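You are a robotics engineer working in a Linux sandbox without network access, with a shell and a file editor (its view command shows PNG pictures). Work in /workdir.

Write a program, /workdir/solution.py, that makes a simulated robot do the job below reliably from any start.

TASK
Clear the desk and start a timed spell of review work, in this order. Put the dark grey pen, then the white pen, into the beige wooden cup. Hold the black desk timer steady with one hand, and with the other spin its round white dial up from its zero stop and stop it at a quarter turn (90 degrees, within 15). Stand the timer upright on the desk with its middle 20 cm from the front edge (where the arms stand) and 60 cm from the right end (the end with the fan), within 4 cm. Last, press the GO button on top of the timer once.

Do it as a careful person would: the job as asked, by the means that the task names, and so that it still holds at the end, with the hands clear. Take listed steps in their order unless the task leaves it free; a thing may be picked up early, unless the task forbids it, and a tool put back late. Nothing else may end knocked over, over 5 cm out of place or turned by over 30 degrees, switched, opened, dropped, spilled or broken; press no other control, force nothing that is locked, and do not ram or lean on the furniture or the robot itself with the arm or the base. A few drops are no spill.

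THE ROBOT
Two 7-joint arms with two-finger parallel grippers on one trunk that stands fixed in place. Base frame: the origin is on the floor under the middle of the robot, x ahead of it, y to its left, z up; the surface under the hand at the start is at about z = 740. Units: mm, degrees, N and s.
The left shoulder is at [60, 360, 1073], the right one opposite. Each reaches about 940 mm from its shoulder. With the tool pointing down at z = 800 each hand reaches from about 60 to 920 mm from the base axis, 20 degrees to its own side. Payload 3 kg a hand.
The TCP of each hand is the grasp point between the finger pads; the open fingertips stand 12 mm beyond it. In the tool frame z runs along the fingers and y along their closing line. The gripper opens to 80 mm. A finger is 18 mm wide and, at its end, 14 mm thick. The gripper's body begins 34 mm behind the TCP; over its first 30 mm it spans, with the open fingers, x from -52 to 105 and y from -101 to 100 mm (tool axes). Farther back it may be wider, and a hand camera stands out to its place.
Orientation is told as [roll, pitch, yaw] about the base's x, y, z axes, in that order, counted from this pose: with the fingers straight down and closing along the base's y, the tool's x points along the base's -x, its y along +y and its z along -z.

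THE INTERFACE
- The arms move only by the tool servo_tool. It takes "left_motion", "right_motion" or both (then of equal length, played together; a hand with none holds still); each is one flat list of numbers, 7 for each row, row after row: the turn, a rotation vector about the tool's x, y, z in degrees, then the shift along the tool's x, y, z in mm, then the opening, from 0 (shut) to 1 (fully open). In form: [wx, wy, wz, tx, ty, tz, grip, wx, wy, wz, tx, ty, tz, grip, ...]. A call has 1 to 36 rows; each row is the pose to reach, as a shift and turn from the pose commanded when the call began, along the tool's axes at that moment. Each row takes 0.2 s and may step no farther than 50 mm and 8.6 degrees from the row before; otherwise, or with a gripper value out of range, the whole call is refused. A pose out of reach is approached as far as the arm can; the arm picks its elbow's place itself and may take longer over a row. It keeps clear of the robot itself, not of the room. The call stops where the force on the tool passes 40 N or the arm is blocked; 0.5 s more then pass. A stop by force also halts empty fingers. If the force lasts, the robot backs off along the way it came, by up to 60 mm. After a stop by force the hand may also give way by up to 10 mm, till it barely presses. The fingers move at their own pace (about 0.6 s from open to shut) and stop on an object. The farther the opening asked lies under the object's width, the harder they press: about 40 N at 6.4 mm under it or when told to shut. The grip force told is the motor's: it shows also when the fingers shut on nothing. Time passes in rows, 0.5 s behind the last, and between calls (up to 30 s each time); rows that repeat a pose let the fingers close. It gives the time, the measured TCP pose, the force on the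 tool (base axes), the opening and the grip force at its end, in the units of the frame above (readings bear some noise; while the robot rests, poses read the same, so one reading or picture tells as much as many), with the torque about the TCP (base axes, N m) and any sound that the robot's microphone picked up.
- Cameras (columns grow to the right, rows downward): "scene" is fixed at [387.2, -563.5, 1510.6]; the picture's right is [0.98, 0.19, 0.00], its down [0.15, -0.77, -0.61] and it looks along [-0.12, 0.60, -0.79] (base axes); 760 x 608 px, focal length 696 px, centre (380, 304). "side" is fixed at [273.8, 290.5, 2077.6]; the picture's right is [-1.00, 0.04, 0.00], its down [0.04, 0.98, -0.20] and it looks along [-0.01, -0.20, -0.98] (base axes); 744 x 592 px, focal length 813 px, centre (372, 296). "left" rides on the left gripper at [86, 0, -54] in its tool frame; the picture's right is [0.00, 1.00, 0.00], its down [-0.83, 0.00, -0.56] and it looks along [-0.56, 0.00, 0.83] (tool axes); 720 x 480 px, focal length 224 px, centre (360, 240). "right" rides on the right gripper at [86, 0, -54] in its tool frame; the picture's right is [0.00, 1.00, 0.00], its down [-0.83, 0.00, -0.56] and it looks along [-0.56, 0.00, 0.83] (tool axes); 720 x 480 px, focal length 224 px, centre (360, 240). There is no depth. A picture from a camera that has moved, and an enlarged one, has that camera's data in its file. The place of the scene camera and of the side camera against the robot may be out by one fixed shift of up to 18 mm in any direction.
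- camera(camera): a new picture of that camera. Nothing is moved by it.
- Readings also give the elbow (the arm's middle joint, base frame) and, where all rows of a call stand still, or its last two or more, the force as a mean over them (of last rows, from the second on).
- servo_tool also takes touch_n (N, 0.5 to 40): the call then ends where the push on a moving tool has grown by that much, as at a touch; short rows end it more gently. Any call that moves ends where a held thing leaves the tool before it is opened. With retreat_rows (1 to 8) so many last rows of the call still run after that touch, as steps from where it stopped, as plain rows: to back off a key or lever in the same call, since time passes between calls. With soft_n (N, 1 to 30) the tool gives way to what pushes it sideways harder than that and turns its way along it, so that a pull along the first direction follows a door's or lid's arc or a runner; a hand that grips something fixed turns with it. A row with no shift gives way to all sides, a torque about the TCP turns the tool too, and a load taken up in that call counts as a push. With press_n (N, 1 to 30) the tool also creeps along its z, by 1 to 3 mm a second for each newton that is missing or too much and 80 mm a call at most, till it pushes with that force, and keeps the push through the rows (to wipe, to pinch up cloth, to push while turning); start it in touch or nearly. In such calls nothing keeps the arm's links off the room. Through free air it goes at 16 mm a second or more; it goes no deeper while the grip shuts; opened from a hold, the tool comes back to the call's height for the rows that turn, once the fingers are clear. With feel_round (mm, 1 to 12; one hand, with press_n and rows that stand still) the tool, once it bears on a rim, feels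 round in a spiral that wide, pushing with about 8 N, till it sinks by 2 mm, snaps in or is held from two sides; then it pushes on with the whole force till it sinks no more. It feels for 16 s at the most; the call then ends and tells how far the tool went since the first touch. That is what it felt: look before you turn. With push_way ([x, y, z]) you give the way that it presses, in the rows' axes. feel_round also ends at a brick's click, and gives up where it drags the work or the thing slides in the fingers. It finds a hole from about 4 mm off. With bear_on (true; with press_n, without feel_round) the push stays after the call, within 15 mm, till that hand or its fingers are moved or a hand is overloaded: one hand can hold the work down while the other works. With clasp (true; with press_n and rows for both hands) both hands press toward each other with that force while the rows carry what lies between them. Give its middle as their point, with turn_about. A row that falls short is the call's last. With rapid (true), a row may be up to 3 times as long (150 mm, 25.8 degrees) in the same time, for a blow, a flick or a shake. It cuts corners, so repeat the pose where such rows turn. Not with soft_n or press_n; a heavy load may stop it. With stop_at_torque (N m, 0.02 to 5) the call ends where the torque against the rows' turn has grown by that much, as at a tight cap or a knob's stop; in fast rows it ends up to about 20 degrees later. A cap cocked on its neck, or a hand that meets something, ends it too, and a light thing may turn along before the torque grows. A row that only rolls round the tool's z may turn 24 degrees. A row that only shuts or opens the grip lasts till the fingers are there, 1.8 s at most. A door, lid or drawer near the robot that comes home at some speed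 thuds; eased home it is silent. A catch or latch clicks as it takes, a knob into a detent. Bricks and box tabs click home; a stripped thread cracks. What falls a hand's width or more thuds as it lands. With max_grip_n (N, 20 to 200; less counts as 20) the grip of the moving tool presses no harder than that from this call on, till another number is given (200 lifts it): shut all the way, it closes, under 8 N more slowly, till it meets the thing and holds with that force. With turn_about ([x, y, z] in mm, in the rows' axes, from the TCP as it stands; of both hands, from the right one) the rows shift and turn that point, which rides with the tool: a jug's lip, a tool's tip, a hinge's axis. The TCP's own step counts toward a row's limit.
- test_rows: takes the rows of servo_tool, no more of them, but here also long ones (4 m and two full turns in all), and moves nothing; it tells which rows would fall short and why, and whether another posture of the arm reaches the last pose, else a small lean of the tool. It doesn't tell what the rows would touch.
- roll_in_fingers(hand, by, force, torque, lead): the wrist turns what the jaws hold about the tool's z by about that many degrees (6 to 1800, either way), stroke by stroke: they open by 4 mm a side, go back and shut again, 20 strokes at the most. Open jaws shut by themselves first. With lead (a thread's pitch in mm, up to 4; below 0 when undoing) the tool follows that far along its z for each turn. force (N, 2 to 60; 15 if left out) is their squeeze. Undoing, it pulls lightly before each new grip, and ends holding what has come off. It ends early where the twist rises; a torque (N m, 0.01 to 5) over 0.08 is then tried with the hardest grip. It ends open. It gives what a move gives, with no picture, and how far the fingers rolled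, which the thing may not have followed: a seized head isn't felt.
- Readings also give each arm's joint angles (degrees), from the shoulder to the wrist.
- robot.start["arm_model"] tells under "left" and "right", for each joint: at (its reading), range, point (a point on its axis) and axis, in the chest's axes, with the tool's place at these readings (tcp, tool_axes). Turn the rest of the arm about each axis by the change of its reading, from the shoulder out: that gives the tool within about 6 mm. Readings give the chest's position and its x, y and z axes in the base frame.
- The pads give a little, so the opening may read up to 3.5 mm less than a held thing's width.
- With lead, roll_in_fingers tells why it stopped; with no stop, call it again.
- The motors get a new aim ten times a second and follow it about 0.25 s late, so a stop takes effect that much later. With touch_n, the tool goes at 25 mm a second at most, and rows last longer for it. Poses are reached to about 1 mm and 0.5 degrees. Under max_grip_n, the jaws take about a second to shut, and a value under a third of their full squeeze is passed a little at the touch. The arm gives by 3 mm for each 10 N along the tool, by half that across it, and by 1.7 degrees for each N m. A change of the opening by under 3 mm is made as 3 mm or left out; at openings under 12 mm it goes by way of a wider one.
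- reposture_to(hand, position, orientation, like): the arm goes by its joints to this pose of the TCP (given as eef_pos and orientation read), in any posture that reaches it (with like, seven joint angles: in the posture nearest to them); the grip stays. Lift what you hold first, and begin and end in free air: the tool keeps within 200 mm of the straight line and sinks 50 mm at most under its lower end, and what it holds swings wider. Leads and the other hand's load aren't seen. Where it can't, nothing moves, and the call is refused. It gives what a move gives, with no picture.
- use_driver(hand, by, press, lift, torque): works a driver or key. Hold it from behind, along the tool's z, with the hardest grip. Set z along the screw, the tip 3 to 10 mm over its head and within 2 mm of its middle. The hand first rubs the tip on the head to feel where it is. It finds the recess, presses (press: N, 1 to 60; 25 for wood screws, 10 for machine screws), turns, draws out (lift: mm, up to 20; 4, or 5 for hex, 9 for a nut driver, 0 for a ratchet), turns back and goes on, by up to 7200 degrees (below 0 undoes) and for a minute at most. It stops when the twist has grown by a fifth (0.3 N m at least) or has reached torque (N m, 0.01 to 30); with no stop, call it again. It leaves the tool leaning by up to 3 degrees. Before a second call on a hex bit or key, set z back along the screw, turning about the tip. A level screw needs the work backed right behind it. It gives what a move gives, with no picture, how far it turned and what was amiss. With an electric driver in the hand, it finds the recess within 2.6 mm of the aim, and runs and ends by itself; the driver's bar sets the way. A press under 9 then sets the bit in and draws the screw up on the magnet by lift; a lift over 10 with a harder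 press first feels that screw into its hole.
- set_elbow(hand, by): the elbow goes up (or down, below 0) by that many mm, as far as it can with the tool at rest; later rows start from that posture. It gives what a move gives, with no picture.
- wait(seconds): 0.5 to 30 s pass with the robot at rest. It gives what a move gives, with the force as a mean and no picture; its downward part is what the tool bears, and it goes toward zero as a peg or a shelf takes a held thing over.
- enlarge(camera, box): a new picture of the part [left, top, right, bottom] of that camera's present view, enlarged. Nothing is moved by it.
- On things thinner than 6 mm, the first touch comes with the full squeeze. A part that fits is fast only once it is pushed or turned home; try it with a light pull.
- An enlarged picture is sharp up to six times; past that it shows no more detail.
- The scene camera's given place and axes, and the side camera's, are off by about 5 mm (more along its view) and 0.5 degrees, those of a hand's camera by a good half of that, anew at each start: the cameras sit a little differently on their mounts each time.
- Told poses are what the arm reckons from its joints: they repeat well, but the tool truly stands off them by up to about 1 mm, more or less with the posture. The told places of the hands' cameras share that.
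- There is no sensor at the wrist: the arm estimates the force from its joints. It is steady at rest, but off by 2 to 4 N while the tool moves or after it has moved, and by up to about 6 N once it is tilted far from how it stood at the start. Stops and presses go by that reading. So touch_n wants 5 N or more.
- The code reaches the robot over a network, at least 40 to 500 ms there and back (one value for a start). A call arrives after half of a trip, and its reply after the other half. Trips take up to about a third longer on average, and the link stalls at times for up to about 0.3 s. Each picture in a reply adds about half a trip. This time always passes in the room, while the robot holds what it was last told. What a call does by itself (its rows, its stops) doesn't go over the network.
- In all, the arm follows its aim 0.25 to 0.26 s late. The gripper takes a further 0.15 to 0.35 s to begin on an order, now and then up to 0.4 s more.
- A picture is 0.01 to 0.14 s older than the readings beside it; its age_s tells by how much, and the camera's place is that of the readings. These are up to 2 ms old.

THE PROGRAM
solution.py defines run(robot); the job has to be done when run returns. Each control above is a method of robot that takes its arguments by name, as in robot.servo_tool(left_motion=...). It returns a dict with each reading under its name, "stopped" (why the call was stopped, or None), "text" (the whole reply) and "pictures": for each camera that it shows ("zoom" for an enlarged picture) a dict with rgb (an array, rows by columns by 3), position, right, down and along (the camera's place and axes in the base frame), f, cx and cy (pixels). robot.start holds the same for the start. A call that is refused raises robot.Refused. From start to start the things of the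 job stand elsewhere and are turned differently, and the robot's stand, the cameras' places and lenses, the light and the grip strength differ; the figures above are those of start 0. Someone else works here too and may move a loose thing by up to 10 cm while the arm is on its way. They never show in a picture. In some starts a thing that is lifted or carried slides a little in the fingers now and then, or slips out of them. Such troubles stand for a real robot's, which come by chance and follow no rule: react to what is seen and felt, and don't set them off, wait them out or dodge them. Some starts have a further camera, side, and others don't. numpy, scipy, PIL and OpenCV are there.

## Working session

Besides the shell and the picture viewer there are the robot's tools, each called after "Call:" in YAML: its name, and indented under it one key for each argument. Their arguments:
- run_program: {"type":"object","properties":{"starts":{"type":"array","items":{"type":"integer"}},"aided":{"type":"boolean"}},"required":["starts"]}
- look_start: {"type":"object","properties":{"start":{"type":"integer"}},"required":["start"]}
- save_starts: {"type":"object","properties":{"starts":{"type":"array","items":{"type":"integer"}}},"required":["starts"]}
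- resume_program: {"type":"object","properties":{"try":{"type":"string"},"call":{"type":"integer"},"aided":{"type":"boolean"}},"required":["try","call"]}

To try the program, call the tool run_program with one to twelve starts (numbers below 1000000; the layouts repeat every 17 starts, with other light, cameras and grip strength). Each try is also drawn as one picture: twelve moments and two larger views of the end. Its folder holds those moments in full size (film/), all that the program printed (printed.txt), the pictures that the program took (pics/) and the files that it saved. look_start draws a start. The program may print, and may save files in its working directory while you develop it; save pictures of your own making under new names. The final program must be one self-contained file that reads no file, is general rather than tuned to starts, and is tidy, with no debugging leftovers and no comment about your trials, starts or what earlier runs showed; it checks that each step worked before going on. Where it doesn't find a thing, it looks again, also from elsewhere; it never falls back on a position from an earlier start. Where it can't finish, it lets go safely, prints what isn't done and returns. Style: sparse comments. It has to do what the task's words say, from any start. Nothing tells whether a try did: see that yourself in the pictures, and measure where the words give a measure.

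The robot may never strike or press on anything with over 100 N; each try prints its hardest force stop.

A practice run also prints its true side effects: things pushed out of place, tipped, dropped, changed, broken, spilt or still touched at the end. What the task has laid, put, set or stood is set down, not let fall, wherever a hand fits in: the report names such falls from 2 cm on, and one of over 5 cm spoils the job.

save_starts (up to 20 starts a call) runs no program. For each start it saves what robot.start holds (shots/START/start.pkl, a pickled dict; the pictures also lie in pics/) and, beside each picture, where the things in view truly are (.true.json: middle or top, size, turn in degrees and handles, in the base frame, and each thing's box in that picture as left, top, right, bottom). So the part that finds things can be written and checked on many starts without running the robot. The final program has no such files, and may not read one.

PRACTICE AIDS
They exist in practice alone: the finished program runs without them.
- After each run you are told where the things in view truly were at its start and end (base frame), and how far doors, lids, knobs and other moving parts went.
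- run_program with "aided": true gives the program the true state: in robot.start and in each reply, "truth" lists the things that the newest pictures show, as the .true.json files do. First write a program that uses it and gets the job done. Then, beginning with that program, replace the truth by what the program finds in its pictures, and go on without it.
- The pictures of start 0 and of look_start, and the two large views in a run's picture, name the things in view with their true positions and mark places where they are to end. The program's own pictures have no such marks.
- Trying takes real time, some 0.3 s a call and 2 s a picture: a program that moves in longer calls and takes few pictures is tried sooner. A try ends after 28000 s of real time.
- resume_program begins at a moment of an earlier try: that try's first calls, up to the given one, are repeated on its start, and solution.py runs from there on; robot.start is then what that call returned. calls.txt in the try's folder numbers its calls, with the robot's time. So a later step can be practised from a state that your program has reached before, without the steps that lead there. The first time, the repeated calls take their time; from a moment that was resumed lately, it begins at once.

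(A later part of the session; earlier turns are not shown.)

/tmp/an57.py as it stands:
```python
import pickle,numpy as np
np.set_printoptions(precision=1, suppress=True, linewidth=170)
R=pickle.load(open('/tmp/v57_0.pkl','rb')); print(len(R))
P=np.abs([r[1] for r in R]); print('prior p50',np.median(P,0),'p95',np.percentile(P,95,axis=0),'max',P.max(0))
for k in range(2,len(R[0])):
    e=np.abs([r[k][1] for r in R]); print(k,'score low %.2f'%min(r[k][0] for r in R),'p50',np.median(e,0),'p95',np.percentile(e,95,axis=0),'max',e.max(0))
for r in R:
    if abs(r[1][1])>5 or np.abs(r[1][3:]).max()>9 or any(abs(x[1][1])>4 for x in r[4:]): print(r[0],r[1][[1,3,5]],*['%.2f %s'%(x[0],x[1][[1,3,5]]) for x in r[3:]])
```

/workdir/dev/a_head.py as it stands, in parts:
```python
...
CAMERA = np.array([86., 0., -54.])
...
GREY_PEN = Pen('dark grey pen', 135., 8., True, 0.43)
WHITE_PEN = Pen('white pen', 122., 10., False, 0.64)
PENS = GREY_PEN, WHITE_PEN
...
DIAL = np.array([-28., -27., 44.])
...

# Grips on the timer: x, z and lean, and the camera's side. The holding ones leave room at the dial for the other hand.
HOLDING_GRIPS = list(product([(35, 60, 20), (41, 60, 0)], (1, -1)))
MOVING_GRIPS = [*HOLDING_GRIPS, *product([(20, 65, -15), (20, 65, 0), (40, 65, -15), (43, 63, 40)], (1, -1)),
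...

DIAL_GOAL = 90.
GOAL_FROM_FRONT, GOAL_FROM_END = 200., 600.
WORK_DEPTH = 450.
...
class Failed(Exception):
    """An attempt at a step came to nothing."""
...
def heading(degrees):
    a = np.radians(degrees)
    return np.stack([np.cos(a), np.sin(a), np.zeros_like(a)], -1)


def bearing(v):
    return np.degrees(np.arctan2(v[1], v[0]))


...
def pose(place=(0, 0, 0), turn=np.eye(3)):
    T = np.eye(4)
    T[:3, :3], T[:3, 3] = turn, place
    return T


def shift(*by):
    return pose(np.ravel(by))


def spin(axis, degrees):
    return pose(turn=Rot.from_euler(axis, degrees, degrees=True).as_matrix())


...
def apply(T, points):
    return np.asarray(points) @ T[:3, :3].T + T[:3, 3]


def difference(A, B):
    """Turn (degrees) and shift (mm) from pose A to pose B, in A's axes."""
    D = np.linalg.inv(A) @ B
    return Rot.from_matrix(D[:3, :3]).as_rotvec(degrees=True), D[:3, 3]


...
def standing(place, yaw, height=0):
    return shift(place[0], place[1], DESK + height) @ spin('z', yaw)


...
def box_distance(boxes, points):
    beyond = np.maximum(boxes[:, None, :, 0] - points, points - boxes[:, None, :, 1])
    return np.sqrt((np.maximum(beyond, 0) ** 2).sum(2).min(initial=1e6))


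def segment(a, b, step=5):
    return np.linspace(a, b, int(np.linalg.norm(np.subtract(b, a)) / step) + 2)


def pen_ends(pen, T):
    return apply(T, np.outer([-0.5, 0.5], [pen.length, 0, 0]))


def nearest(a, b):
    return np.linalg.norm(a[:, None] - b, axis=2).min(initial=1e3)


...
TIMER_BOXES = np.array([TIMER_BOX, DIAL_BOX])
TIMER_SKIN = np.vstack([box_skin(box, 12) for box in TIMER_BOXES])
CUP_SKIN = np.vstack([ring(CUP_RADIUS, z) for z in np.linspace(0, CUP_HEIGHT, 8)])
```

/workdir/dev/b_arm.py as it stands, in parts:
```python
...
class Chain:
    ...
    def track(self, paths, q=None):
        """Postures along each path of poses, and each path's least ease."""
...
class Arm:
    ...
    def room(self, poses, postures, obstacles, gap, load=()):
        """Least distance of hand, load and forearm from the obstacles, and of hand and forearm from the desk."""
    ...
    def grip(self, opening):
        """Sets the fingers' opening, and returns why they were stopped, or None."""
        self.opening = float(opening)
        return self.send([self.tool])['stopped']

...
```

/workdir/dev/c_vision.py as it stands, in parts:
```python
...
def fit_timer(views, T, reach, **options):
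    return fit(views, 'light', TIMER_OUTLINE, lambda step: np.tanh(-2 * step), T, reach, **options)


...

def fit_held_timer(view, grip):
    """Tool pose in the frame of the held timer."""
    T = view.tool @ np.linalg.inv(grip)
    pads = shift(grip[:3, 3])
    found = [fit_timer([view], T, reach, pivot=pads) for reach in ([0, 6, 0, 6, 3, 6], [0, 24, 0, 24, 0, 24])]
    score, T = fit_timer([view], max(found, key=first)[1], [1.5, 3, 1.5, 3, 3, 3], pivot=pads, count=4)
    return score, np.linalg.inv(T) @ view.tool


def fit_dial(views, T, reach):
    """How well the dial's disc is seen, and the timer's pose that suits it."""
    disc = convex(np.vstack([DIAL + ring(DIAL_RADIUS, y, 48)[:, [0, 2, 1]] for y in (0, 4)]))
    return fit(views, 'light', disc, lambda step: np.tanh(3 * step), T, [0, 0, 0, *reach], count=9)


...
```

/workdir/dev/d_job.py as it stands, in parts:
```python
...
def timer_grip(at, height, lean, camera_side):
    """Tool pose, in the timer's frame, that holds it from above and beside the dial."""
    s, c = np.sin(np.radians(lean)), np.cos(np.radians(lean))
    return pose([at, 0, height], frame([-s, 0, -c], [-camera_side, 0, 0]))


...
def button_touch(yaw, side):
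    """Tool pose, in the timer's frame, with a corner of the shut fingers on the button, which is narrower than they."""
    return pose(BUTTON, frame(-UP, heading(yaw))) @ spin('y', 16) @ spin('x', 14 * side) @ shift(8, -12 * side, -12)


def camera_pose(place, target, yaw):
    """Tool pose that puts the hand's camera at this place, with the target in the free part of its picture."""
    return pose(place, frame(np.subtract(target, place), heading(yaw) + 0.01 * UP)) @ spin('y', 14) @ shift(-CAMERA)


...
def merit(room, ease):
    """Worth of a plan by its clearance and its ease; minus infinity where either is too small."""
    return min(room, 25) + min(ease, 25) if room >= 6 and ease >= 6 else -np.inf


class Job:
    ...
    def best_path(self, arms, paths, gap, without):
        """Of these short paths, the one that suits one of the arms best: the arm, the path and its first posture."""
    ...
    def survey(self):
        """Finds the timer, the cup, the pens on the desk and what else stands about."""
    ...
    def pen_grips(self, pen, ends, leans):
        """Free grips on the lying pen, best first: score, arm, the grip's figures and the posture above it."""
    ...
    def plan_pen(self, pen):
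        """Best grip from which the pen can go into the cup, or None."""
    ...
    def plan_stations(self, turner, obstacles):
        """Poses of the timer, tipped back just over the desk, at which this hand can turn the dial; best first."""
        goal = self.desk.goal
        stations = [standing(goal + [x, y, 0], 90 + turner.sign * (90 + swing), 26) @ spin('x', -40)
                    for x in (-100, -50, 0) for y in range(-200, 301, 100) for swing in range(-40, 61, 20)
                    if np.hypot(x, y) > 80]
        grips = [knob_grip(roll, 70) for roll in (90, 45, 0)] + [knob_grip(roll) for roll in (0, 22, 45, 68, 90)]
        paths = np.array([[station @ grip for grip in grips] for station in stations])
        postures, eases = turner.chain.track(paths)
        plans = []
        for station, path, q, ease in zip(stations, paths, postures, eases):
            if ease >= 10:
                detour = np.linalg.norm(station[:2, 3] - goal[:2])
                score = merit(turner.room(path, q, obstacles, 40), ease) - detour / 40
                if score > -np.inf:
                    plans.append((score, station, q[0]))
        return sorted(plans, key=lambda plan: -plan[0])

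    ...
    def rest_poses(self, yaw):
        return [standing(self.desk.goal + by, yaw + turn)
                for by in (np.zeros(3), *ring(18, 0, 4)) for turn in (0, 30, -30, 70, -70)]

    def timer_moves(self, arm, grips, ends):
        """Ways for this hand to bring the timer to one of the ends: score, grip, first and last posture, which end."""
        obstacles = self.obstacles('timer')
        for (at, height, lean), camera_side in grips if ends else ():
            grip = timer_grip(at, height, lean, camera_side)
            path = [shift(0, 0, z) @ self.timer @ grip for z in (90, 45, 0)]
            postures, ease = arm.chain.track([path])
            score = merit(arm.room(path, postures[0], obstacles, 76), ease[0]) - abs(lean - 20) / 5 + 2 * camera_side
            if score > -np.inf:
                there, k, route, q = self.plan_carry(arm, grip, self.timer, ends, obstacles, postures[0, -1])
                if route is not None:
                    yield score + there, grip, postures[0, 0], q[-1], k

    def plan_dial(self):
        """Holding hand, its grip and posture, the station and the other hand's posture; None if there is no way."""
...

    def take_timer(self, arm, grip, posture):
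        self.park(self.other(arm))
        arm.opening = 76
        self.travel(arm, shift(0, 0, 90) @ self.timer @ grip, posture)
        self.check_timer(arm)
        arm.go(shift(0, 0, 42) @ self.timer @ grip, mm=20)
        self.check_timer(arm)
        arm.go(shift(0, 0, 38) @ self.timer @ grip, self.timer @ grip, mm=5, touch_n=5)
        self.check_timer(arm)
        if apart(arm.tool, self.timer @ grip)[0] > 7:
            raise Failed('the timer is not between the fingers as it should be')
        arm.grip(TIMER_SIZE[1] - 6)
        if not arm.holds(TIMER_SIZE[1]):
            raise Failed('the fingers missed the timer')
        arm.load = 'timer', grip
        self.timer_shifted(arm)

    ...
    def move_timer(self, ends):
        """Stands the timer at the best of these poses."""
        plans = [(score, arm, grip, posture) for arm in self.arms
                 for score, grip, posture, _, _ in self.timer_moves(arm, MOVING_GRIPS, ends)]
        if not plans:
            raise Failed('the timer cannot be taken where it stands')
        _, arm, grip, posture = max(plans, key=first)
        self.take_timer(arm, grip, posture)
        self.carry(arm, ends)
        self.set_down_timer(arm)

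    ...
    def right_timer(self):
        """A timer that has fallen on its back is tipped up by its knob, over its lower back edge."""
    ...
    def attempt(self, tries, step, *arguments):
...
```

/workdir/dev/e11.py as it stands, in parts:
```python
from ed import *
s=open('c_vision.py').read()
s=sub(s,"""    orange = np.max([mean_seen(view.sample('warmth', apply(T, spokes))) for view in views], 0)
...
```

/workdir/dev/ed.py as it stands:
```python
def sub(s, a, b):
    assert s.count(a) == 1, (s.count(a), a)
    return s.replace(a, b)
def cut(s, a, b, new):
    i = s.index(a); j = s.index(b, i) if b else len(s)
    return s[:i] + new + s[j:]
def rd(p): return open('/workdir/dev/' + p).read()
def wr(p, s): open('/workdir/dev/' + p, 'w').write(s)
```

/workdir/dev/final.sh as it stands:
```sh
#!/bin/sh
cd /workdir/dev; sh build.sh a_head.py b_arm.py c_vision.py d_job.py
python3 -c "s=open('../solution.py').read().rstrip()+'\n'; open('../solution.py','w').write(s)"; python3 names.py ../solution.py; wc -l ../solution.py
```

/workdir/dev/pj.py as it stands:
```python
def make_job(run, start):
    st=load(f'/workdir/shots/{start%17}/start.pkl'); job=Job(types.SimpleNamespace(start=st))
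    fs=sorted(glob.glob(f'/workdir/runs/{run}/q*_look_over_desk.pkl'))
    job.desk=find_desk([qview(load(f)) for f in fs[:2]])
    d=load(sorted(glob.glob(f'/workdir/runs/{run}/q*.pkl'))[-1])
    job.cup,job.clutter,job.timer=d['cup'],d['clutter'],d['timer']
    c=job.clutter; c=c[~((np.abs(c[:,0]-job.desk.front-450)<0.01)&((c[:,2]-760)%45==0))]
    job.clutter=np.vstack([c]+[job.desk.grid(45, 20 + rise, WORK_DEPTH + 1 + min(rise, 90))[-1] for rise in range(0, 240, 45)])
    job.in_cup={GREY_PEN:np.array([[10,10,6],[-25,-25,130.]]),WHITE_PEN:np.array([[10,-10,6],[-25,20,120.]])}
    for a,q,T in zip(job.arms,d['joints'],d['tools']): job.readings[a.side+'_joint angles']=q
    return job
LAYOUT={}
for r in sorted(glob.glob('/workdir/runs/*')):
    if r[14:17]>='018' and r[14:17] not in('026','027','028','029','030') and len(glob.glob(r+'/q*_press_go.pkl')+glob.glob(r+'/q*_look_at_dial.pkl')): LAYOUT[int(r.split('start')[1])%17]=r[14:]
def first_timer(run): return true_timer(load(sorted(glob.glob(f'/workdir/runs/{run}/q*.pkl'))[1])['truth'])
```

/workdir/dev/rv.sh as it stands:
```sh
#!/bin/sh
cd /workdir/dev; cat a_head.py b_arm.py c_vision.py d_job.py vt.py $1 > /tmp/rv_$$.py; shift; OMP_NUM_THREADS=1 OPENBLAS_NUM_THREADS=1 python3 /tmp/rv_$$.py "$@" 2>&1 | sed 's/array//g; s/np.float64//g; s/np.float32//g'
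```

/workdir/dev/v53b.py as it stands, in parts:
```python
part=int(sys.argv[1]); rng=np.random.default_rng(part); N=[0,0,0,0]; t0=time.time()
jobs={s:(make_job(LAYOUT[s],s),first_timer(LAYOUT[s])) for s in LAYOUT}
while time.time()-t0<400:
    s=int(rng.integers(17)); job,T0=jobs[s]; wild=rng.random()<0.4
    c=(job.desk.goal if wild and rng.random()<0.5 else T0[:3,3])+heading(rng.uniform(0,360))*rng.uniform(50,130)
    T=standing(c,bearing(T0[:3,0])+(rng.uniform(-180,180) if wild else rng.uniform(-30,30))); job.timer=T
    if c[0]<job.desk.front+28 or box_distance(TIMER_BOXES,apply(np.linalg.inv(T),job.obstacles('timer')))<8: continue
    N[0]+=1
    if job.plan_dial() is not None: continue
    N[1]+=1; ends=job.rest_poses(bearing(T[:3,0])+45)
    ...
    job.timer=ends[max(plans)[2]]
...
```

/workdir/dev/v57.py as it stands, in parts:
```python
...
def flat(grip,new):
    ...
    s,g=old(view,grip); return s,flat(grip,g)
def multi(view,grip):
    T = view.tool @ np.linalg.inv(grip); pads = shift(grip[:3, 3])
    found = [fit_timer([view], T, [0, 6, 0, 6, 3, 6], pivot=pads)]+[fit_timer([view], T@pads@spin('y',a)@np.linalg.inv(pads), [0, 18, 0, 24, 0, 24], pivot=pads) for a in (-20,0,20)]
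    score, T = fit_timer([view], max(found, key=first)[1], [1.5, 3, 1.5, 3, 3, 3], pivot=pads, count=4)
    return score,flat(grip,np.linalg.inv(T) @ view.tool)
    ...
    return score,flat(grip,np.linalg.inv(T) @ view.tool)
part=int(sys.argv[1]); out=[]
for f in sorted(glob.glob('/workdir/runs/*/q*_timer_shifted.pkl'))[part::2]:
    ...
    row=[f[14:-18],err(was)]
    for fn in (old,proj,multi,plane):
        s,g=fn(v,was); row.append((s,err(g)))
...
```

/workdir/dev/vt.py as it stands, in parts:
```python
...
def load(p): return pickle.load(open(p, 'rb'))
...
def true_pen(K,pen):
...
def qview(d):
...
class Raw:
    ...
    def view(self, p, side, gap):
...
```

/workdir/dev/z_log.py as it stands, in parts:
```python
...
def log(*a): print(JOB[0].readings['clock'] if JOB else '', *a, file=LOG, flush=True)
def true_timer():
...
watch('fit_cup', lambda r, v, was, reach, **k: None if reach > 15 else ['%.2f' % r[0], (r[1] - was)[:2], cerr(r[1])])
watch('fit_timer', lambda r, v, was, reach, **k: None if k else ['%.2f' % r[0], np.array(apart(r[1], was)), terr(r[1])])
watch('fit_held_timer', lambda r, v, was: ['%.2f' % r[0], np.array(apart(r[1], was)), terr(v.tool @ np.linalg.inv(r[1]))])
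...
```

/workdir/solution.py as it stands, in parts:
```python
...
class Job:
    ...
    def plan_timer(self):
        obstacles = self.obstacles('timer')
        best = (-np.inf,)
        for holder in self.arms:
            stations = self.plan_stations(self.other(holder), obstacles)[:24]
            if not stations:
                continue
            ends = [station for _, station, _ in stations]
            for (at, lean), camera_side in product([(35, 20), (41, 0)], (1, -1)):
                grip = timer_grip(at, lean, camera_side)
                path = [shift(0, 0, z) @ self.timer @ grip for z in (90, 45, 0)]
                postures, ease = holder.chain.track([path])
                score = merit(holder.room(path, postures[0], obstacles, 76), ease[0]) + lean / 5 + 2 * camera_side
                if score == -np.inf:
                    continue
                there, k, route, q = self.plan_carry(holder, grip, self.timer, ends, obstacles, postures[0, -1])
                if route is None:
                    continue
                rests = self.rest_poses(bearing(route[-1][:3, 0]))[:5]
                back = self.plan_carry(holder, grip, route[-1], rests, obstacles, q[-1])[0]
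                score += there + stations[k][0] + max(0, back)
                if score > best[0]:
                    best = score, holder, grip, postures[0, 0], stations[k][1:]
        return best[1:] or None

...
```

```bash
cd /workdir/dev; python3 - <<'E'
from ed import *
s=rd('v57.py')
s=cut(s,"def multi","part=int",'''def make(count,widest):
    def fn(view,grip):
        T = view.tool @ np.linalg.inv(grip); pads = shift(grip[:3, 3])
        found = [fit_timer([view], T, [0, 6, 0, 6, 3, 6], pivot=pads)]+[fit_timer([view], T, [0, 24, 0, 30, 0, 30], pivot=pads,count=count,widest=w) for w in widest]
        score, T = max((fit_timer([view], f[1], [1.5, 3, 1.5, 3, 3, 3], pivot=pads, count=4) for f in sorted(found,key=first)[-1:]),key=first)
        return score,flat(grip,np.linalg.inv(T) @ view.tool)
    return fn
''')
s=sub(s,"for fn in (old,proj,multi,plane):","if np.abs(row[1]).max()<5 and hash(f)%8: continue\n    for fn in (proj,make(13,[9]),make(13,[3]),make(17,[2,6])):")
wr('v57.py',s)
E
rm -f /tmp/v57_*; sed -i "s/'rb')); print/'rb'))+pickle.load(open('\/tmp\/v57_1.pkl','rb')); print/; s/for x in r\[3:\]/for x in r[2:]/" /tmp/an57.py;  (sh rv.sh v57.py 0 > /tmp/o0 2>&1 &) ; timeout 500 sh rv.sh v57.py 1; for i in $(seq 14); do [ -f /tmp/v57_0.pkl ] && break; sleep 5; done; cat /tmp/o0; python3 /tmp/an57.py | cut -c1-170
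```

```text
76
prior p50 [0.2 0.2 0.3 1.5 0.3 0.7] p95 [ 0.8  4.2  1.   6.9  0.9 20.1] max [ 2.2  7.   1.3 17.2  1.2 21.3]
2 score low 0.49 p50 [0.2 0.5 0.3 1.3 0.3 0.6] p95 [0.7 6.2 1.  3.4 0.9 8.9] max [ 2.2 12.   1.3 10.5  1.2 18.3]
3 score low 0.49 p50 [0.2 0.4 0.3 1.3 0.3 0.6] p95 [0.8 1.3 1.  3.4 0.9 2. ] max [ 2.2  4.3  1.3 10.5  1.2  6.1]
4 score low 0.49 p50 [0.2 0.4 0.3 1.3 0.3 0.6] p95 [0.8 1.3 1.  3.4 0.9 2. ] max [ 2.2  4.3  1.3 10.5  1.2  6.1]
5 score low 0.49 p50 [0.2 0.4 0.3 1.3 0.3 0.6] p95 [0.8 1.3 1.  3.4 0.9 1.9] max [ 2.2  4.3  1.3 10.5  1.2  6.1]
014_start0/q145 [  0.1   4.1 -15.7] 0.81 [-0.1  1.9 -0.4] 0.81 [ 0.1  2.1 -0.4] 0.81 [ 0.   1.9 -0.4] 0.81 [-0.4  1.8 -0.4]
015_start2/q036 [ -0.5   1.2 -21.3] 0.63 [ 0.2 -1.1 -1.6] 0.63 [-0.1 -1.2 -1.3] 0.63 [-0.1 -1.2 -1.3] 0.62 [-0.  -1.2 -1.3]
021_start103/q040 [  3.1   1.8 -14.9] 0.81 [-0.1  1.5 -0.4] 0.81 [ 0.3  1.8 -0.6] 0.81 [ 0.3  1.8 -0.6] 0.81 [ 0.   1.7 -0.6]
021_start13/q080 [ 5.4  1.4 -8.9] 0.87 [ 0.1  1.  -0.3] 0.87 [ 0.1  1.  -0.3] 0.87 [ 0.1  1.  -0.3] 0.87 [ 0.1  1.  -0.3]
027_start0/q009 [ -0.7   2.2 -13.8] 0.63 [-0.2  1.3  0.2] 0.63 [-0.2  1.3  0.2] 0.63 [-0.2  1.3  0.2] 0.63 [-0.   1.4  0.2]
027_start0/q044 [ 3.7 11.7 -6.4] 0.49 [ 4.3  7.4 -6.1] 0.49 [ 4.3  7.4 -6.1] 0.49 [ 4.3  7.4 -6.1] 0.49 [ 4.3  7.4 -6.1]
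037_start204/q042 [  0.4   3.6 -19.2] 0.62 [  7.1   2.3 -10.6] 0.80 [ 0.4  2.5 -0.1] 0.80 [ 0.3  2.4 -0.2] 0.80 [ 0.3  2.4 -0.1]
037_start204/q044 [  6.9   2.3 -10.1] 0.86 [ 0.2  2.3 -0.9] 0.87 [-0.1  2.3 -0.6] 0.87 [ 0.1  2.3 -0.8] 0.86 [ 0.2  2.3 -0.8]
037_start204/q053 [  0.7 -15.9 -20.2] 0.77 [-0.1  2.3 -0.1] 0.77 [ 0.   2.4 -0.2] 0.77 [-0.   2.4  0.1] 0.77 [-0.4  2.2  0.3]
037_start204/q070 [ -0.1  17.2 -19.7] 0.84 [-0.2  2.1 -0.4] 0.84 [-0.3  2.2 -0.2] 0.84 [-0.1  2.2 -0.1] 0.84 [ 0.1  2.3 -0.3]
038_start200/q036 [  2.    7.1 -20.1] 0.53 [ 12.   -0.2 -18.3] 0.65 [ 0.8  0.6 -1.9] 0.65 [ 0.6  0.5 -1.9] 0.65 [ 0.7  0.5 -1.8]
038_start200/q038 [ 1.9 -0.  -9.8] 0.71 [ 0.4 -0.1 -1.6] 0.71 [ 0.4 -0.1 -1.6] 0.71 [ 0.4 -0.1 -1.6] 0.71 [ 0.4 -0.1 -1.6]
015_start2/q046 [  1.1  -5.2 -19.3] 0.65 [ 0.6 -0.3 -2.2] 0.65 [ 0.6 -0.3 -2.2] 0.66 [ 0.7 -0.3 -2.5] 0.66 [ 0.5 -0.3 -2.2]
021_start103/q039 [  1.4   2.5 -20.1] 0.62 [ 10.    2.8 -14.6] 0.80 [ 0.4  2.8 -0.4] 0.80 [ 0.4  2.8 -0.4] 0.80 [ 0.3  2.8 -0.4]
021_start103/q041 [  2.7   1.6 -18. ] 0.85 [ 0.8  2.2 -1.1] 0.85 [ 0.8  2.2 -1.1] 0.85 [ 0.8  2.1 -1. ] 0.85 [ 0.9  2.2 -1.1]
021_start13/q062 [  0.3  -0.8 -17.5] 0.68 [0.2 0.8 0. ] 0.68 [0.4 1.  0.1] 0.68 [0.4 1.  0.1] 0.68 [0.3 0.8 0. ]
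021_start13/q079 [ -0.1   6.9 -20.2] 0.61 [ 5.9  1.1 -8.4] 0.85 [ 0.   0.8 -0.4] 0.84 [ 0.2  0.9 -0.4] 0.85 [-0.   0.8 -0.4]
027_start0/q041 [ 4.2  6.8 -5.8] 0.53 [ 4.  10.5 -5.8] 0.53 [ 4.  10.5 -5.8] 0.53 [ 4.  10.5 -5.8] 0.53 [ 4.  10.5 -5.8]
032_start204/q049 [  0.2   4.5 -15.8] 0.82 [-0.   2.4 -0.2] 0.82 [ 0.2  2.7 -0.3] 0.82 [ 0.3  2.7 -0.4] 0.82 [ 0.3  2.7 -0.4]
037_start204/q043 [  7.   2. -11.] 0.62 [  9.2   2.2 -13.1] 0.82 [-0.1  1.8 -0.1] 0.82 [-0.   1.8 -0.1] 0.82 [ 0.   1.9 -0.1]
038_start200/q037 [  2.   -0.1 -16.3] 0.71 [ 0.3  0.8 -1.5] 0.71 [ 0.3  0.8 -1.5] 0.71 [ 0.3  0.8 -1.5] 0.71 [ 0.2  0.7 -1.6]
```

```bash
cd /workdir/dev; python3 - <<'E'
from ed import *
s=rd('c_vision.py')
s=cut(s,"def fit_held_timer","def fit_dial",'''def fit_held_timer(view, grip):
    """Tool pose in the frame of the held timer, which can slide and turn between the pads but not tilt against them."""
    T = view.tool @ np.linalg.inv(grip)
    pads = shift(grip[:3, 3])
    found = [fit_timer([view], T, reach, pivot=pads, count=count)
             for reach, count in (([0, 6, 0, 6, 3, 6], 7), ([0, 24, 0, 30, 0, 30], 13))]
    score, T = fit_timer([view], max(found, key=first)[1], [1.5, 3, 1.5, 3, 3, 3], pivot=pads, count=4)
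    seen = np.linalg.inv(T) @ view.tool
    turn = Rot.from_matrix(seen[:3, :3] @ grip[:3, :3].T).as_rotvec(degrees=True)[1]
    return score, shift(seen[:3, 3] * [1, 0, 1]) @ spin('y', turn) @ pose(turn=grip[:3, :3])


''')
wr('c_vision.py',s)
E
cat > z_grips.py <<'E'
def run(robot):
    global MOVING_GRIPS
    job = Job(robot); ALL = MOVING_GRIPS[4:]
    for k, g in enumerate(ALL):
        def step():
            job.survey()
            if job.timer[2, 2] < 0.98: job.right_timer(); return False
            job.move_timer(job.rest_poses(bearing(job.timer[:3, 0]) + 20)[5 * (k % 2):]); return True
        MOVING_GRIPS = [g]; log('GRIP', g)
        print(g, job.attempt(2, step))
E
sh build.sh a_head.py b_arm.py c_vision.py d_job.py z_log.py z_grips.py; awk 'length>120 {print FILENAME": "FNR}' a_head.py b_arm.py c_vision.py d_job.py; cat names.py | head -30
```

```text
import ast,sys,builtins,re
src=open(sys.argv[1]).read(); t=ast.parse(src)
loads={n.id for n in ast.walk(t) if isinstance(n,ast.Name) and isinstance(n.ctx,ast.Load)}|{n.attr for n in ast.walk(t) if isinstance(n,ast.Attribute) and isinstance(n.ctx,ast.Load)}
defs=set()
for n in ast.walk(t):
    if isinstance(n,(ast.FunctionDef,ast.ClassDef)): defs.add(n.name)
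    elif isinstance(n,ast.Name) and isinstance(n.ctx,ast.Store): defs.add(n.id)
    elif isinstance(n,ast.Attribute) and isinstance(n.ctx,ast.Store): defs.add(n.attr)
    elif isinstance(n,ast.alias): defs.add(n.asname or n.name)
    elif isinstance(n,ast.arg): defs.add(n.arg)
    elif isinstance(n,ast.ExceptHandler) and n.name: defs.add(n.name)
print('unused',sorted(defs-loads))
print('undefined',sorted({n.id for n in ast.walk(t) if isinstance(n,ast.Name)}-defs-set(dir(builtins))))
```

Call:
run_program:
  starts: [11,5]
  aided: true

```text
start 11: the program ran to its end; ended at 409 s after 242 calls; force stops 0; side effects: none; picture: runs/039_start11/film.png
truly, at the start (base frame, mm): pen middle [401.0, 333.0, 744.0], turned -133.0 degrees; wooden pen cup middle [357.0, -344.0, 782.0], turned -119.0 degrees; pen middle [325.0, -96.0, 745.0], turned -78.0 degrees; desk timer middle [423.0, 127.0, 782.0], turned 64.0 degrees; timer dial middle [436.0, 89.0, 784.0], turned to 0.0 degrees (shut 0.0, open 300.0); desk front strip top [370.0, 250.0, 740.0], turned -90.0 degrees; timer start button middle [436.0, 154.0, 823.0], slid to -0.0 (shut 0.0, open 2.0); note sheet middle [652.0, 369.0, 749.0], its own corners [[635.0, 261.0, 743.0], [753.0, 326.0, 752.0], [669.0, 477.0, 752.0], [552.0, 411.0, 741.0]], 100% lying open; booklet middle [643.0, 382.0, 747.0], its own corners [[639.0, 256.0, 743.0], [646.0, 260.0, 745.0], [534.0, 438.0, 740.0], [528.0, 434.0, 740.0]], 52% lying open; down arrow key middle [672.0, 281.0, 746.0], slid to -0.0 (shut 0.0, open 1.0); right arrow key middle [674.0, 260.0, 746.0], slid to -0.0 (shut 0.0, open 1.0); up arrow key middle [691.0, 283.0, 747.0], slid to -0.0 (shut 0.0, open 1.0); right shift key middle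 [693.0, 261.0, 747.0], slid to -0.0 (shut 0.0, open 1.0); quote key middle [709.0, 294.0, 748.0], slid to -0.0 (shut 0.0, open 1.0); enter key middle [712.0, 268.0, 748.0], slid to -0.0 (shut 0.0, open 1.0); left bracket key middle [728.0, 300.0, 749.0], slid to -0.0 (shut 0.0, open 1.0)
truly, at the end (base frame, mm): pen middle [401.0, 333.0, 744.0], turned -133.0 degrees; wooden pen cup middle [357.0, -344.0, 782.0], turned -119.0 degrees; pen middle [325.0, -96.0, 745.0], turned -78.0 degrees; desk timer middle [439.0, -53.0, 782.0], turned -125.0 degrees; timer dial middle [432.0, -14.0, 784.0], turned to 0.0 degrees (shut 0.0, open 300.0); desk front strip top [370.0, 250.0, 740.0], turned -90.0 degrees; timer start button middle [422.0, -78.0, 823.0], slid to -0.0 (shut 0.0, open 2.0); rubber stamp middle [620.0, -380.0, 779.0], turned -85.0 degrees; computer mouse middle [725.0, 156.0, 758.0], turned -77.0 degrees; right mouse button middle [760.0, 139.0, 763.0], slid to -0.0 (shut 0.0, open 1.0); highlighter middle [805.0, -140.0, 749.0], turned -75.0 degrees; left mouse button middle [755.0, 160.0, 771.0], slid to -0.0 (shut 0.0, open 1.0); scroll wheel middle [763.0, 148.0, 762.0], turned to 0.0 degrees (shut 0.0, open 360.0); right arrow key middle [674.0, 260.0, 746.0], slid to -0.0 (shut 0.0, open 1.0); right shift key middle [693.0, 261.0, 747.0], slid to -0.0 (shut 0.0, open 1.0)
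truly, parts that move: timer dial turns from 0 (shut) to 300 (open) degrees: 0 at the start, 0 to 0 on the way, 0 at the end; timer start button slides from 0 (shut) to 2 (open) mm: -0 at the start, -0 to -0 on the way, -0 at the end; down arrow key slides from 0 (shut) to 1 (open) mm: -0 at the start, -0 to -0 on the way, -0 at the end; right arrow key slides from 0 (shut) to 1 (open) mm: -0 at the start, -0 to -0 on the way, -0 at the end; up arrow key slides from 0 (shut) to 1 (open) mm: -0 at the start, -0 to -0 on the way, -0 at the end; right shift key slides from 0 (shut) to 1 (open) mm: -0 at the start, -0 to -0 on the way, -0 at the end; quote key slides from 0 (shut) to 1 (open) mm: -0 at the start, -0 to -0 on the way, -0 at the end; enter key slides from 0 (shut) to 1 (open) mm: -0 at the start, -0 to -0 on the way, -0 at the end
((20, 65, -15), 1) True
((20, 65, -15), -1) True
((20, 65, 0), 1) True
((20, 65, 0), -1) True
Setback: the timer is not where it was.
Setback: the timer is not where it was.
((40, 65, -15), 1) False
((40, 65, -15), -1) True
((43, 63, 40), 1) True
Setback: the timer cannot be taken where it stands.
Setback: the timer cannot be taken where it stands.
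((43, 63, 40), -1) False
Setback: the timer is not between the fingers as it should be.
((15, 69, -30), 1) True

start 5: the program ran to its end; ended at 404 s after 238 calls; force stops 0; side effects: none; picture: runs/039_start5/film.png
truly, at the start (base frame, mm): pen middle [547.0, 253.0, 744.0], turned 109.0 degrees; wooden pen cup middle [446.0, -281.0, 782.0], turned -171.0 degrees; pen middle [385.0, 31.0, 745.0], turned -139.0 degrees; desk timer middle [509.0, 81.0, 782.0], turned -43.0 degrees; timer dial middle [469.0, 79.0, 784.0], turned to 0.0 degrees (shut 0.0, open 300.0); desk front strip top [420.0, 250.0, 740.0], turned -90.0 degrees; timer start button middle [531.0, 61.0, 823.0], slid to -0.0 (shut 0.0, open 2.0); rubber stamp middle [670.0, -380.0, 779.0], turned -85.0 degrees; right arrow key middle [724.0, 260.0, 746.0], slid to -0.0 (shut 0.0, open 1.0); right shift key middle [743.0, 261.0, 747.0], slid to -0.0 (shut 0.0, open 1.0); up arrow key middle [741.0, 283.0, 747.0], slid to -0.0 (shut 0.0, open 1.0); note sheet middle [702.0, 369.0, 749.0], its own corners [[685.0, 261.0, 743.0], [803.0, 326.0, 752.0], [719.0, 477.0, 752.0], [602.0, 411.0, 741.0]], 100% lying open; enter key middle [762.0, 268.0, 748.0], slid to -0.0 (shut 0.0, open 1.0); quote key middle [759.0, 294.0, 748.0], slid to -0.0 (shut 0.0, open 1.0); highlighter middle [855.0, -140.0, 749.0], turned -75.0 degrees; booklet middle [693.0, 382.0, 747.0], its own corners [[689.0, 256.0, 743.0], [696.0, 260.0, 745.0], [584.0, 438.0, 740.0], [578.0, 434.0, 740.0]], 52% lying open
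truly, at the end (base frame, mm): pen middle [547.0, 253.0, 744.0], turned 109.0 degrees; wooden pen cup middle [446.0, -281.0, 782.0], turned -171.0 degrees; pen middle [385.0, 31.0, 745.0], turned -139.0 degrees; desk timer middle [490.0, -46.0, 782.0], turned 109.0 degrees; timer dial middle [526.0, -64.0, 784.0], turned to 0.0 degrees (shut 0.0, open 300.0); desk front strip top [420.0, 250.0, 740.0], turned -90.0 degrees; timer start button middle [480.0, -18.0, 823.0], slid to -0.0 (shut 0.0, open 2.0); computer mouse middle [775.0, 156.0, 758.0], turned -77.0 degrees; right mouse button middle [810.0, 139.0, 763.0], slid to -0.0 (shut 0.0, open 1.0); left mouse button middle [805.0, 160.0, 771.0], slid to -0.0 (shut 0.0, open 1.0); scroll wheel middle [813.0, 148.0, 762.0], turned to 0.0 degrees (shut 0.0, open 360.0); rubber stamp middle [670.0, -380.0, 779.0], turned -85.0 degrees; right arrow key middle [724.0, 260.0, 746.0], slid to -0.0 (shut 0.0, open 1.0); highlighter middle [855.0, -140.0, 749.0], turned -75.0 degrees; right shift key middle [743.0, 261.0, 747.0], slid to -0.0 (shut 0.0, open 1.0); up arrow key middle [741.0, 283.0, 747.0], slid to -0.0 (shut 0.0, open 1.0)
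truly, parts that move: timer dial turns from 0 (shut) to 300 (open) degrees: 0 at the start, 0 to 0 on the way, 0 at the end; timer start button slides from 0 (shut) to 2 (open) mm: -0 at the start, -0 to -0 on the way, -0 at the end; right arrow key slides from 0 (shut) to 1 (open) mm: -0 at the start, -0 to -0 on the way, -0 at the end; right shift key slides from 0 (shut) to 1 (open) mm: -0 at the start, -0 to -0 on the way, -0 at the end; up arrow key slides from 0 (shut) to 1 (open) mm: -0 at the start, -0 to -0 on the way, -0 at the end; enter key slides from 0 (shut) to 1 (open) mm: -0 at the start, -0 to -0 on the way, -0 at the end; quote key slides from 0 (shut) to 1 (open) mm: -0 at the start, -0 to -0 on the way, -0 at the end; hash key slides from 0 (shut) to 1 (open) mm: -0 at the start, -0 to -0 on the way, -0 at the end
Setback: the timer is not where it was.
((20, 65, -15), 1) True
((20, 65, -15), -1) True
((20, 65, 0), 1) True
((20, 65, 0), -1) True
Setback: the timer is not where it was.
Setback: the timer is not between the fingers as it should be.
((40, 65, -15), 1) False
((40, 65, -15), -1) True
((43, 63, 40), 1) True
((43, 63, 40), -1) True
((15, 69, -30), 1) True
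```

```bash
cd /workdir; sed -i "s/watch('fit_timer', lambda r, v, was, reach, \*\*k: None if k else/watch('fit_timer', lambda r, v, was, reach, **k: None if reach != [0, 0, 9, 15, 15, 0] else/" dev/z_log.py; cat > dev/v58.py <<'E'
for run in ('039_start11','039_start5'):
    for f in sorted(glob.glob(f'/workdir/runs/{run}/q*_check_timer.pkl')):
        d=load(f); v=qview(d); T=true_timer(d['truth']); g=np.linalg.inv(T)@d['tool']; cam=apply(g,CAMERA)
        s,P=fit_timer([v],d['timer'],[0,0,9,15,15,0],pivot=pose(turn=d['timer'][:3,:3].T))
        e=np.concatenate(difference(T,P))[2:5]
        if s<0.5 or np.abs(e).max()>3.5: print(run[9:],f[-20:-16],'tcp',g[[0,2],3].round(),'cam',cam[[0,2]].round(),'%.2f'%s,e)
E
sh dev/rv.sh v58.py; grep -h "fit_held_timer\|GRIP" runs/039_start11/log.txt | awk '/GRIP/{printf "\n%s: ",$0} /fit_held/{printf "%s %s %s | ",$4,$5,$6}' | cut -c1-200
```

```text
11 q007 tcp [20. 64.] cam [-77.  94.] 0.30 [-0.8 -0.4  0.1]
11 q054 tcp [116. 107.] cam [ 19. 137.] 0.08 [-5.7 86.3 -8. ]
11 q060 tcp [ 38. 107.] cam [-59. 137.] 0.78 [-0.4 -3.8 -2.9]
11 q061 tcp [36. 65.] cam [-61.  94.] 0.14 [-12.6  -4.8 -12.6]
11 q078 tcp [ 43. 153.] cam [ 12. 250.] 0.85 [-0.  -3.7 -2.2]
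11 q079 tcp [ 39. 105.] cam [  8. 202.] 0.77 [ 0.  -3.7 -2.2]
11 q100 tcp [ 17. 158.] cam [-85. 162.] 0.85 [-0.3 -5.  -1.9]
11 q101 tcp [ 10. 111.] cam [-92. 115.] 0.32 [ 1.1 -3.  -0.6]
11 q102 tcp [12. 68.] cam [-89.  72.] 0.38 [-8.5 -4.3 -7.7]
11 q108 tcp [ 17. 160.] cam [-84. 163.] 0.87 [-0.1 -5.4 -1.8]
11 q109 tcp [  9. 111.] cam [-92. 115.] 0.33 [ 0.8 -2.7 -0.6]
11 q110 tcp [13. 69.] cam [-89.  73.] 0.46 [-2.3 -3.2 -3. ]
5 q007 tcp [-42. 107.] cam [-139.  136.] 0.04 [ 17.1 -46.3  55.7]
5 q015 tcp [19. 65.] cam [-78.  95.] 0.39 [-0.2 -1.2 -2.4]
5 q059 tcp [39. 65.] cam [-58.  95.] 0.17 [ -4.3 -20.4  -2.6]
5 q067 tcp [38. 65.] cam [-59.  95.] 0.37 [  0.2 -13.4   0. ]
5 q106 tcp [ 16. 158.] cam [-85. 162.] 0.78 [-0.2 -3.6  0.1]
5 q108 tcp [12. 69.] cam [-89.  73.] 0.42 [-4.2 -2.8 -3.1]

0.0 GRIP ((20, 65, -15), 1): 0.36 [0.7 0.3] | 0.45 [0.5 0.1] | 0.44 [0.4 0.3] | 
36.6 GRIP ((20, 65, -15), -1): 0.56 [0.3 0.2] | 0.64 [20.9 0.7] | 0.71 [0.5 0.2] | 0.47 [11.4 15.9] | 
79.0 GRIP ((20, 65, 0), 1): 0.44 [0.6 1.3] | 0.44 [1.7 2.1] | 0.44 [13.7 11.6] | 
119.6 GRIP ((20, 65, 0), -1): 0.62 [0.2 0.2] | 0.71 [0.8 0.2] | 0.61 [0.7 0.3] | 
164.6 GRIP ((40, 65, -15), 1): 
229.3 GRIP ((40, 65, -15), -1): 0.64 [0.3 0.5] | 0.66 [4.6 3. | 0.62 [0.5 0.3] | 
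269.1 GRIP ((43, 63, 40), 1): 0.82 [1.5 0.8] | 0.81 [19.8 0.5] | 0.84 [1.1 1. | 0.81 [0.8 0.6] | 
311.5 GRIP ((43, 63, 40), -1): 
341.1 GRIP ((15, 69, -30), 1): 0.45 [1.6 0.2] | 0.26 [2.6 0.3] | 0.29 [2.6 0.1] | 0.51 [21. 0.1] | 
```

```bash
cd /workdir; grep -h "fit_held_timer" runs/039_start*/log.txt | sed 's/\[/ /g; s/\]/ /g' | awk '{m=0; for(i=7;i<=12;i++){a=$i<0?-$i:$i; if(a>m)m=a}; if(m>5||$5>6) print}' | cut -c1-120; grep -B3 -A6 "11.4 15.9" runs/039_start11/log.txt | cut -c1-150
```

```text
68.0 q21 fit_held_timer 0.64  20.9  0.7   -0.4 -0.5  2.9  2.5 -0.7 -0.8 
74.8 q23 fit_held_timer 0.47  11.4 15.9    -0.9  15.9   2.4 -17.   -1.6  18.3 
115.5 q34 fit_held_timer 0.44  13.7 11.6     0.1 -11.5   0.4  11.6  -0.1  11.4 
300.8 q82 fit_held_timer 0.81  19.8  0.5   -0.1  0.7  0.2 -3.3 -0.2  1.1 
399.2 q112 fit_held_timer 0.26  2.6 0.3   -0.  -0.2 -0.6 -2.8  0.3 17.7 
401.9 q113 fit_held_timer 0.29  2.6 0.1   -0.  -0.  -0.6 -2.8 -0.  17.4 
404.6 q114 fit_held_timer 0.51  21.   0.1   -0.  -0.1 -0.6 -2.2  0.1 -1.5 
51.2 q17 fit_held_timer 0.27  9.3 9.3    0.3 -9.3  4.3 10.2 -1.5  8.7 
54.1 q18 fit_held_timer 0.29   8.8 10.9     0.4 -10.9   4.2  11.8  -1.3   9.1 
56.9 q19 fit_held_timer 0.32  13.5  4.9    0.2 -4.9  4.2  5.5 -1.7  5.5 
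59.7 q20 fit_held_timer 0.30  13.5  5.     0.1 -5.   4.2  5.9 -1.7  5.4 
134.2 q40 fit_held_timer 0.39  9.4 6.8    0.5 -6.6 -0.5  6.5  0.5  7.3 
137.8 q41 fit_held_timer 0.39  9.4 7.2    0.2 -6.8 -0.2  7.2 -0.2  7.3 
141.7 q42 fit_held_timer 0.33  8.8 7.1    0.3 -7.1 -0.2  7.6 -0.4  6.4 
393.1 q110 fit_held_timer 0.53  21.7  0.3    0.3 -0.  -0.2 -2.5  0.6 -0.7 
71.0 q22 fit_held_timer 0.71 [0.5 0.2] [-0.3 -0.9  2.9  2.7 -0.7  0. ]
71.0 > set_down_timer left
74.8 SHORT set_down_timer left stopped in row 9 (left hand): the force on the t touch 6 mm 4 left 6.0 [-0.1 -0.4 -1.1] [ 27.  31.  19. 114. -12.  52. 
74.8 q23 fit_held_timer 0.47 [11.4 15.9] [ -0.9  15.9   2.4 -17.   -1.6  18.3]
79.0 GRIP ((20, 65, 0), 1)
84.9 q25 find_timer 0.79 [458.5 -52.2 740. ] 132 up 1.0 [ 0.   0.  -0.9  0.2  1.9 -0.3]
84.9 q25 find_cup 0.80 [ 355.4 -346.5] [-1.6 -2.5]
84.9 q26 fit_lying_pen 135.0 0.73 [399.9 331.3] -132 [2.  0.3 0.  0.5]
84.9 q26 fit_lying_pen 122.0 0.40 [403.1 321.8] -132 [-362.5 -222.     0.   -54.1]
84.9 q27 fit_lying_pen 135.0 -0.15 [ 597.2 -514.5] 174 
```

```bash
cd /workdir/dev; python3 - <<'E'
from ed import *
s=rd('a_head.py')
s=cut(s,"# Grips on the timer","\nDIAL_GOAL",'''# Grips on the timer: x, z, lean and the camera's side. The usual ones leave room at the dial for the other hand.
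USUAL_GRIPS = [(35, 60, 20, 1), (35, 60, 20, -1), (41, 60, 0, 1), (41, 60, 0, -1)]
SPARE_GRIPS = [(43, 63, 40, 1), (43, 63, 40, -1), (40, 65, -15, -1), (20, 65, 0, -1), (18, 70, -25, -1)]
''')
wr('a_head.py',s)
s=rd('d_job.py')
s=cut(s,"    def timer_moves","            if score > -np.inf:\n                there",'''    def timer_moves(self, arm, grips, ends):
        """Ways for this hand to bring the timer to one of the ends: score, grip, first and last posture, which end."""
        obstacles = self.obstacles('timer')
        for at, height, lean, camera_side in grips if ends else ():
            grip = timer_grip(at, height, lean, camera_side)
            path = [shift(0, 0, z) @ self.timer @ grip for z in (90, 45, 0)]
            postures, ease = arm.chain.track([path])
            score = merit(arm.room(path, postures[0], obstacles, 76), ease[0]) + (lean + at) / 6 + 2 * camera_side
            score -= 6 * max(0, self.tried[arm.side, grip.tobytes()] - 1)
''')
s=sub(s,"HOLDING_GRIPS","USUAL_GRIPS")
s=cut(s,"        plans = [(score, arm, grip, posture) for arm in self.arms","        _, arm, grip, posture = max(plans",'''        for grips in (USUAL_GRIPS, SPARE_GRIPS):
            plans = [(score, arm, grip, posture) for arm in self.arms
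                     for score, grip, posture, _, _ in self.timer_moves(arm, grips, ends)]
            if plans:
                break
        else:
            raise Failed('the timer cannot be taken where it stands')
''')
s=sub(s,"""    def take_timer(self, arm, grip, posture):
""","""    def take_timer(self, arm, grip, posture):
        self.tried[arm.side, grip.tobytes()] += 1
""")
s=sub(s,"+ (lean + at) / 6 + 2 * camera_side","+ lean / 5 + 2 * camera_side")
wr('d_job.py',s)
s=rd('v53b.py').replace('MOVING_GRIPS','USUAL_GRIPS+SPARE_GRIPS').replace('<400','<300'); wr('v53b.py',s)
s=rd('pj.py').replace("np.abs(c[:,0]-job.desk.front-450)<0.01","np.abs(c[:,0]-job.desk.front-450)<15"); wr('pj.py',s)
E
cat pj.py v53b.py > v53.py
(sh rv.sh v53.py 0 > /tmp/o0 2>&1 &) ; timeout 500 sh rv.sh v53.py 1; sleep 12; cat /tmp/o0
```

```text
[263, 10, 0, 0]
NO MOVE 3 wild [ 540. -145.] -172 cup gap 31 clutter 138
[260, 16, 1, 0]
```

```bash
cd /workdir/dev; cat pj.py > v59.py; cat >> v59.py <<'E'
if sys.argv[1]=='0':
    for s in sorted(LAYOUT):
        job=make_job(LAYOUT[s],s); bad=[]
        for yaw in range(0,360,30):
            job.timer=standing(job.desk.goal,yaw)
            for name,paths,gap,wo in (('look',[[job.timer @ camera_pose(DIAL + [0, -110, 120], DIAL, y)] for y in range(0, 360, 45)],80,()),('go',[[shift(0, 0, z) @ job.timer @ button_touch(y, side) for z in (60, 0)] for y in range(0, 360, 30) for side in (1, -1)],0,('timer',))):
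                try: job.best_path(job.arms,np.array(paths),gap,wo)
                except Failed: bad.append((name,yaw))
            if job.plan_dial() is None: bad.append(('dial',yaw))
        if bad: print(s,bad)
else:
    rng=np.random.default_rng(1); t0=time.time(); N=Counter()
    jobs={s:(make_job(LAYOUT[s],s),load(sorted(glob.glob(f'/workdir/runs/{LAYOUT[s]}/q*.pkl'))[1])['truth']) for s in LAYOUT}
    while time.time()-t0<420:
        s=int(rng.integers(17)); job,K=jobs[s]; pen=PENS[rng.integers(2)]; job.timer=true_timer(K)
        job.in_cup={} if pen.dark else {GREY_PEN:np.array([[10,10,6],[-25,-25,130.]])}
        c,a,_=true_pen(K,pen); mode=rng.random()
        if mode<0.6: c=c+heading(rng.uniform(0,360))*rng.uniform(50,110)
        else: c=c+(job.cup-c)*rng.random()+rng.normal(0,40,3)
        job.lying={}
        if pen.dark: job.lying[WHITE_PEN]=standing(true_pen(K,WHITE_PEN)[0],bearing(true_pen(K,WHITE_PEN)[1]),5)
        T=standing(c,rng.uniform(0,360),pen.width/2); seg=segment(*pen_ends(pen,T))
        if nearest(seg,job.obstacles())<8 or c[0]<job.desk.front+12 or box_distance(TIMER_BOXES,apply(np.linalg.inv(job.timer),seg))<4 or np.linalg.norm((c-job.cup)[:2])<35: continue
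        job.lying[pen]=T; N['all']+=1
        if job.plan_pen(pen) is not None: continue
        if job.pen_grips(pen, (18, 30, 45, 60), (50, 35, 20, 0)): N['relay']+=1; continue
        t=job.timer; job.timer=None; ok=bool(job.pen_grips(pen, (18, 30, 45, 60), (50, 35, 20, 0))); job.timer=t
        if ok and np.linalg.norm(t[:3,3]-T[:3,3])<220: N['timer']+=1; continue
        N['stuck']+=1
        print(s,pen.name,'moved' if mode<0.6 else 'fell',c[:2].round(),round(bearing(T[:3,0])),'cup %.0f timer %.0f clutter %.0f'%(nearest(seg,job.cup+CUP_SKIN),nearest(seg,apply(t,TIMER_SKIN)),nearest(seg,job.clutter)))
    print(N)
E
(sh rv.sh v59.py 0 > /tmp/o0 2>&1 &) ; timeout 500 sh rv.sh v59.py 1; sleep 5; cat /tmp/o0; pgrep -fa rv_
```

```text
11 white pen fell [ 309. -342.] -89 cup 15 timer 359 clutter 288
11 white pen fell [ 314. -324.] -130 cup 14 timer 344 clutter 258
5 white pen fell [ 367. -333.] -4 cup 30 timer 376 clutter 222
11 white pen fell [ 362. -302.] -28 cup 11 timer 352 clutter 184
0 white pen fell [ 381. -240.] 42 cup 32 timer 175 clutter 272
2 dark grey pen fell [ 342. -241.] 35 cup 62 timer 233 clutter 251
11 white pen fell [ 314. -261.] -20 cup 34 timer 337 clutter 240
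12 white pen fell [ 476. -197.] 164 cup 9 timer 328 clutter 139
12 white pen fell [ 482. -187.] 122 cup 12 timer 279 clutter 145
2 white pen fell [ 312. -238.] 8 cup 69 timer 258 clutter 259
11 white pen fell [ 317. -386.] -2 cup 14 timer 451 clutter 220
Counter({'all': 1569, 'relay': 27, 'timer': 26, 'stuck': 11})
6 [('dial', 180), ('dial', 300)]
```

```bash
cd /workdir/dev; sh final.sh; sh build.sh a_head.py b_arm.py c_vision.py d_job.py z_log.py; awk 'length>120 {print FILENAME": "FNR}' a_head.py b_arm.py c_vision.py d_job.py
```

```text
unused ['_', '__init__', 'crest', 'foreign', 'run', 'whole']
undefined []
1429 ../solution.py
```

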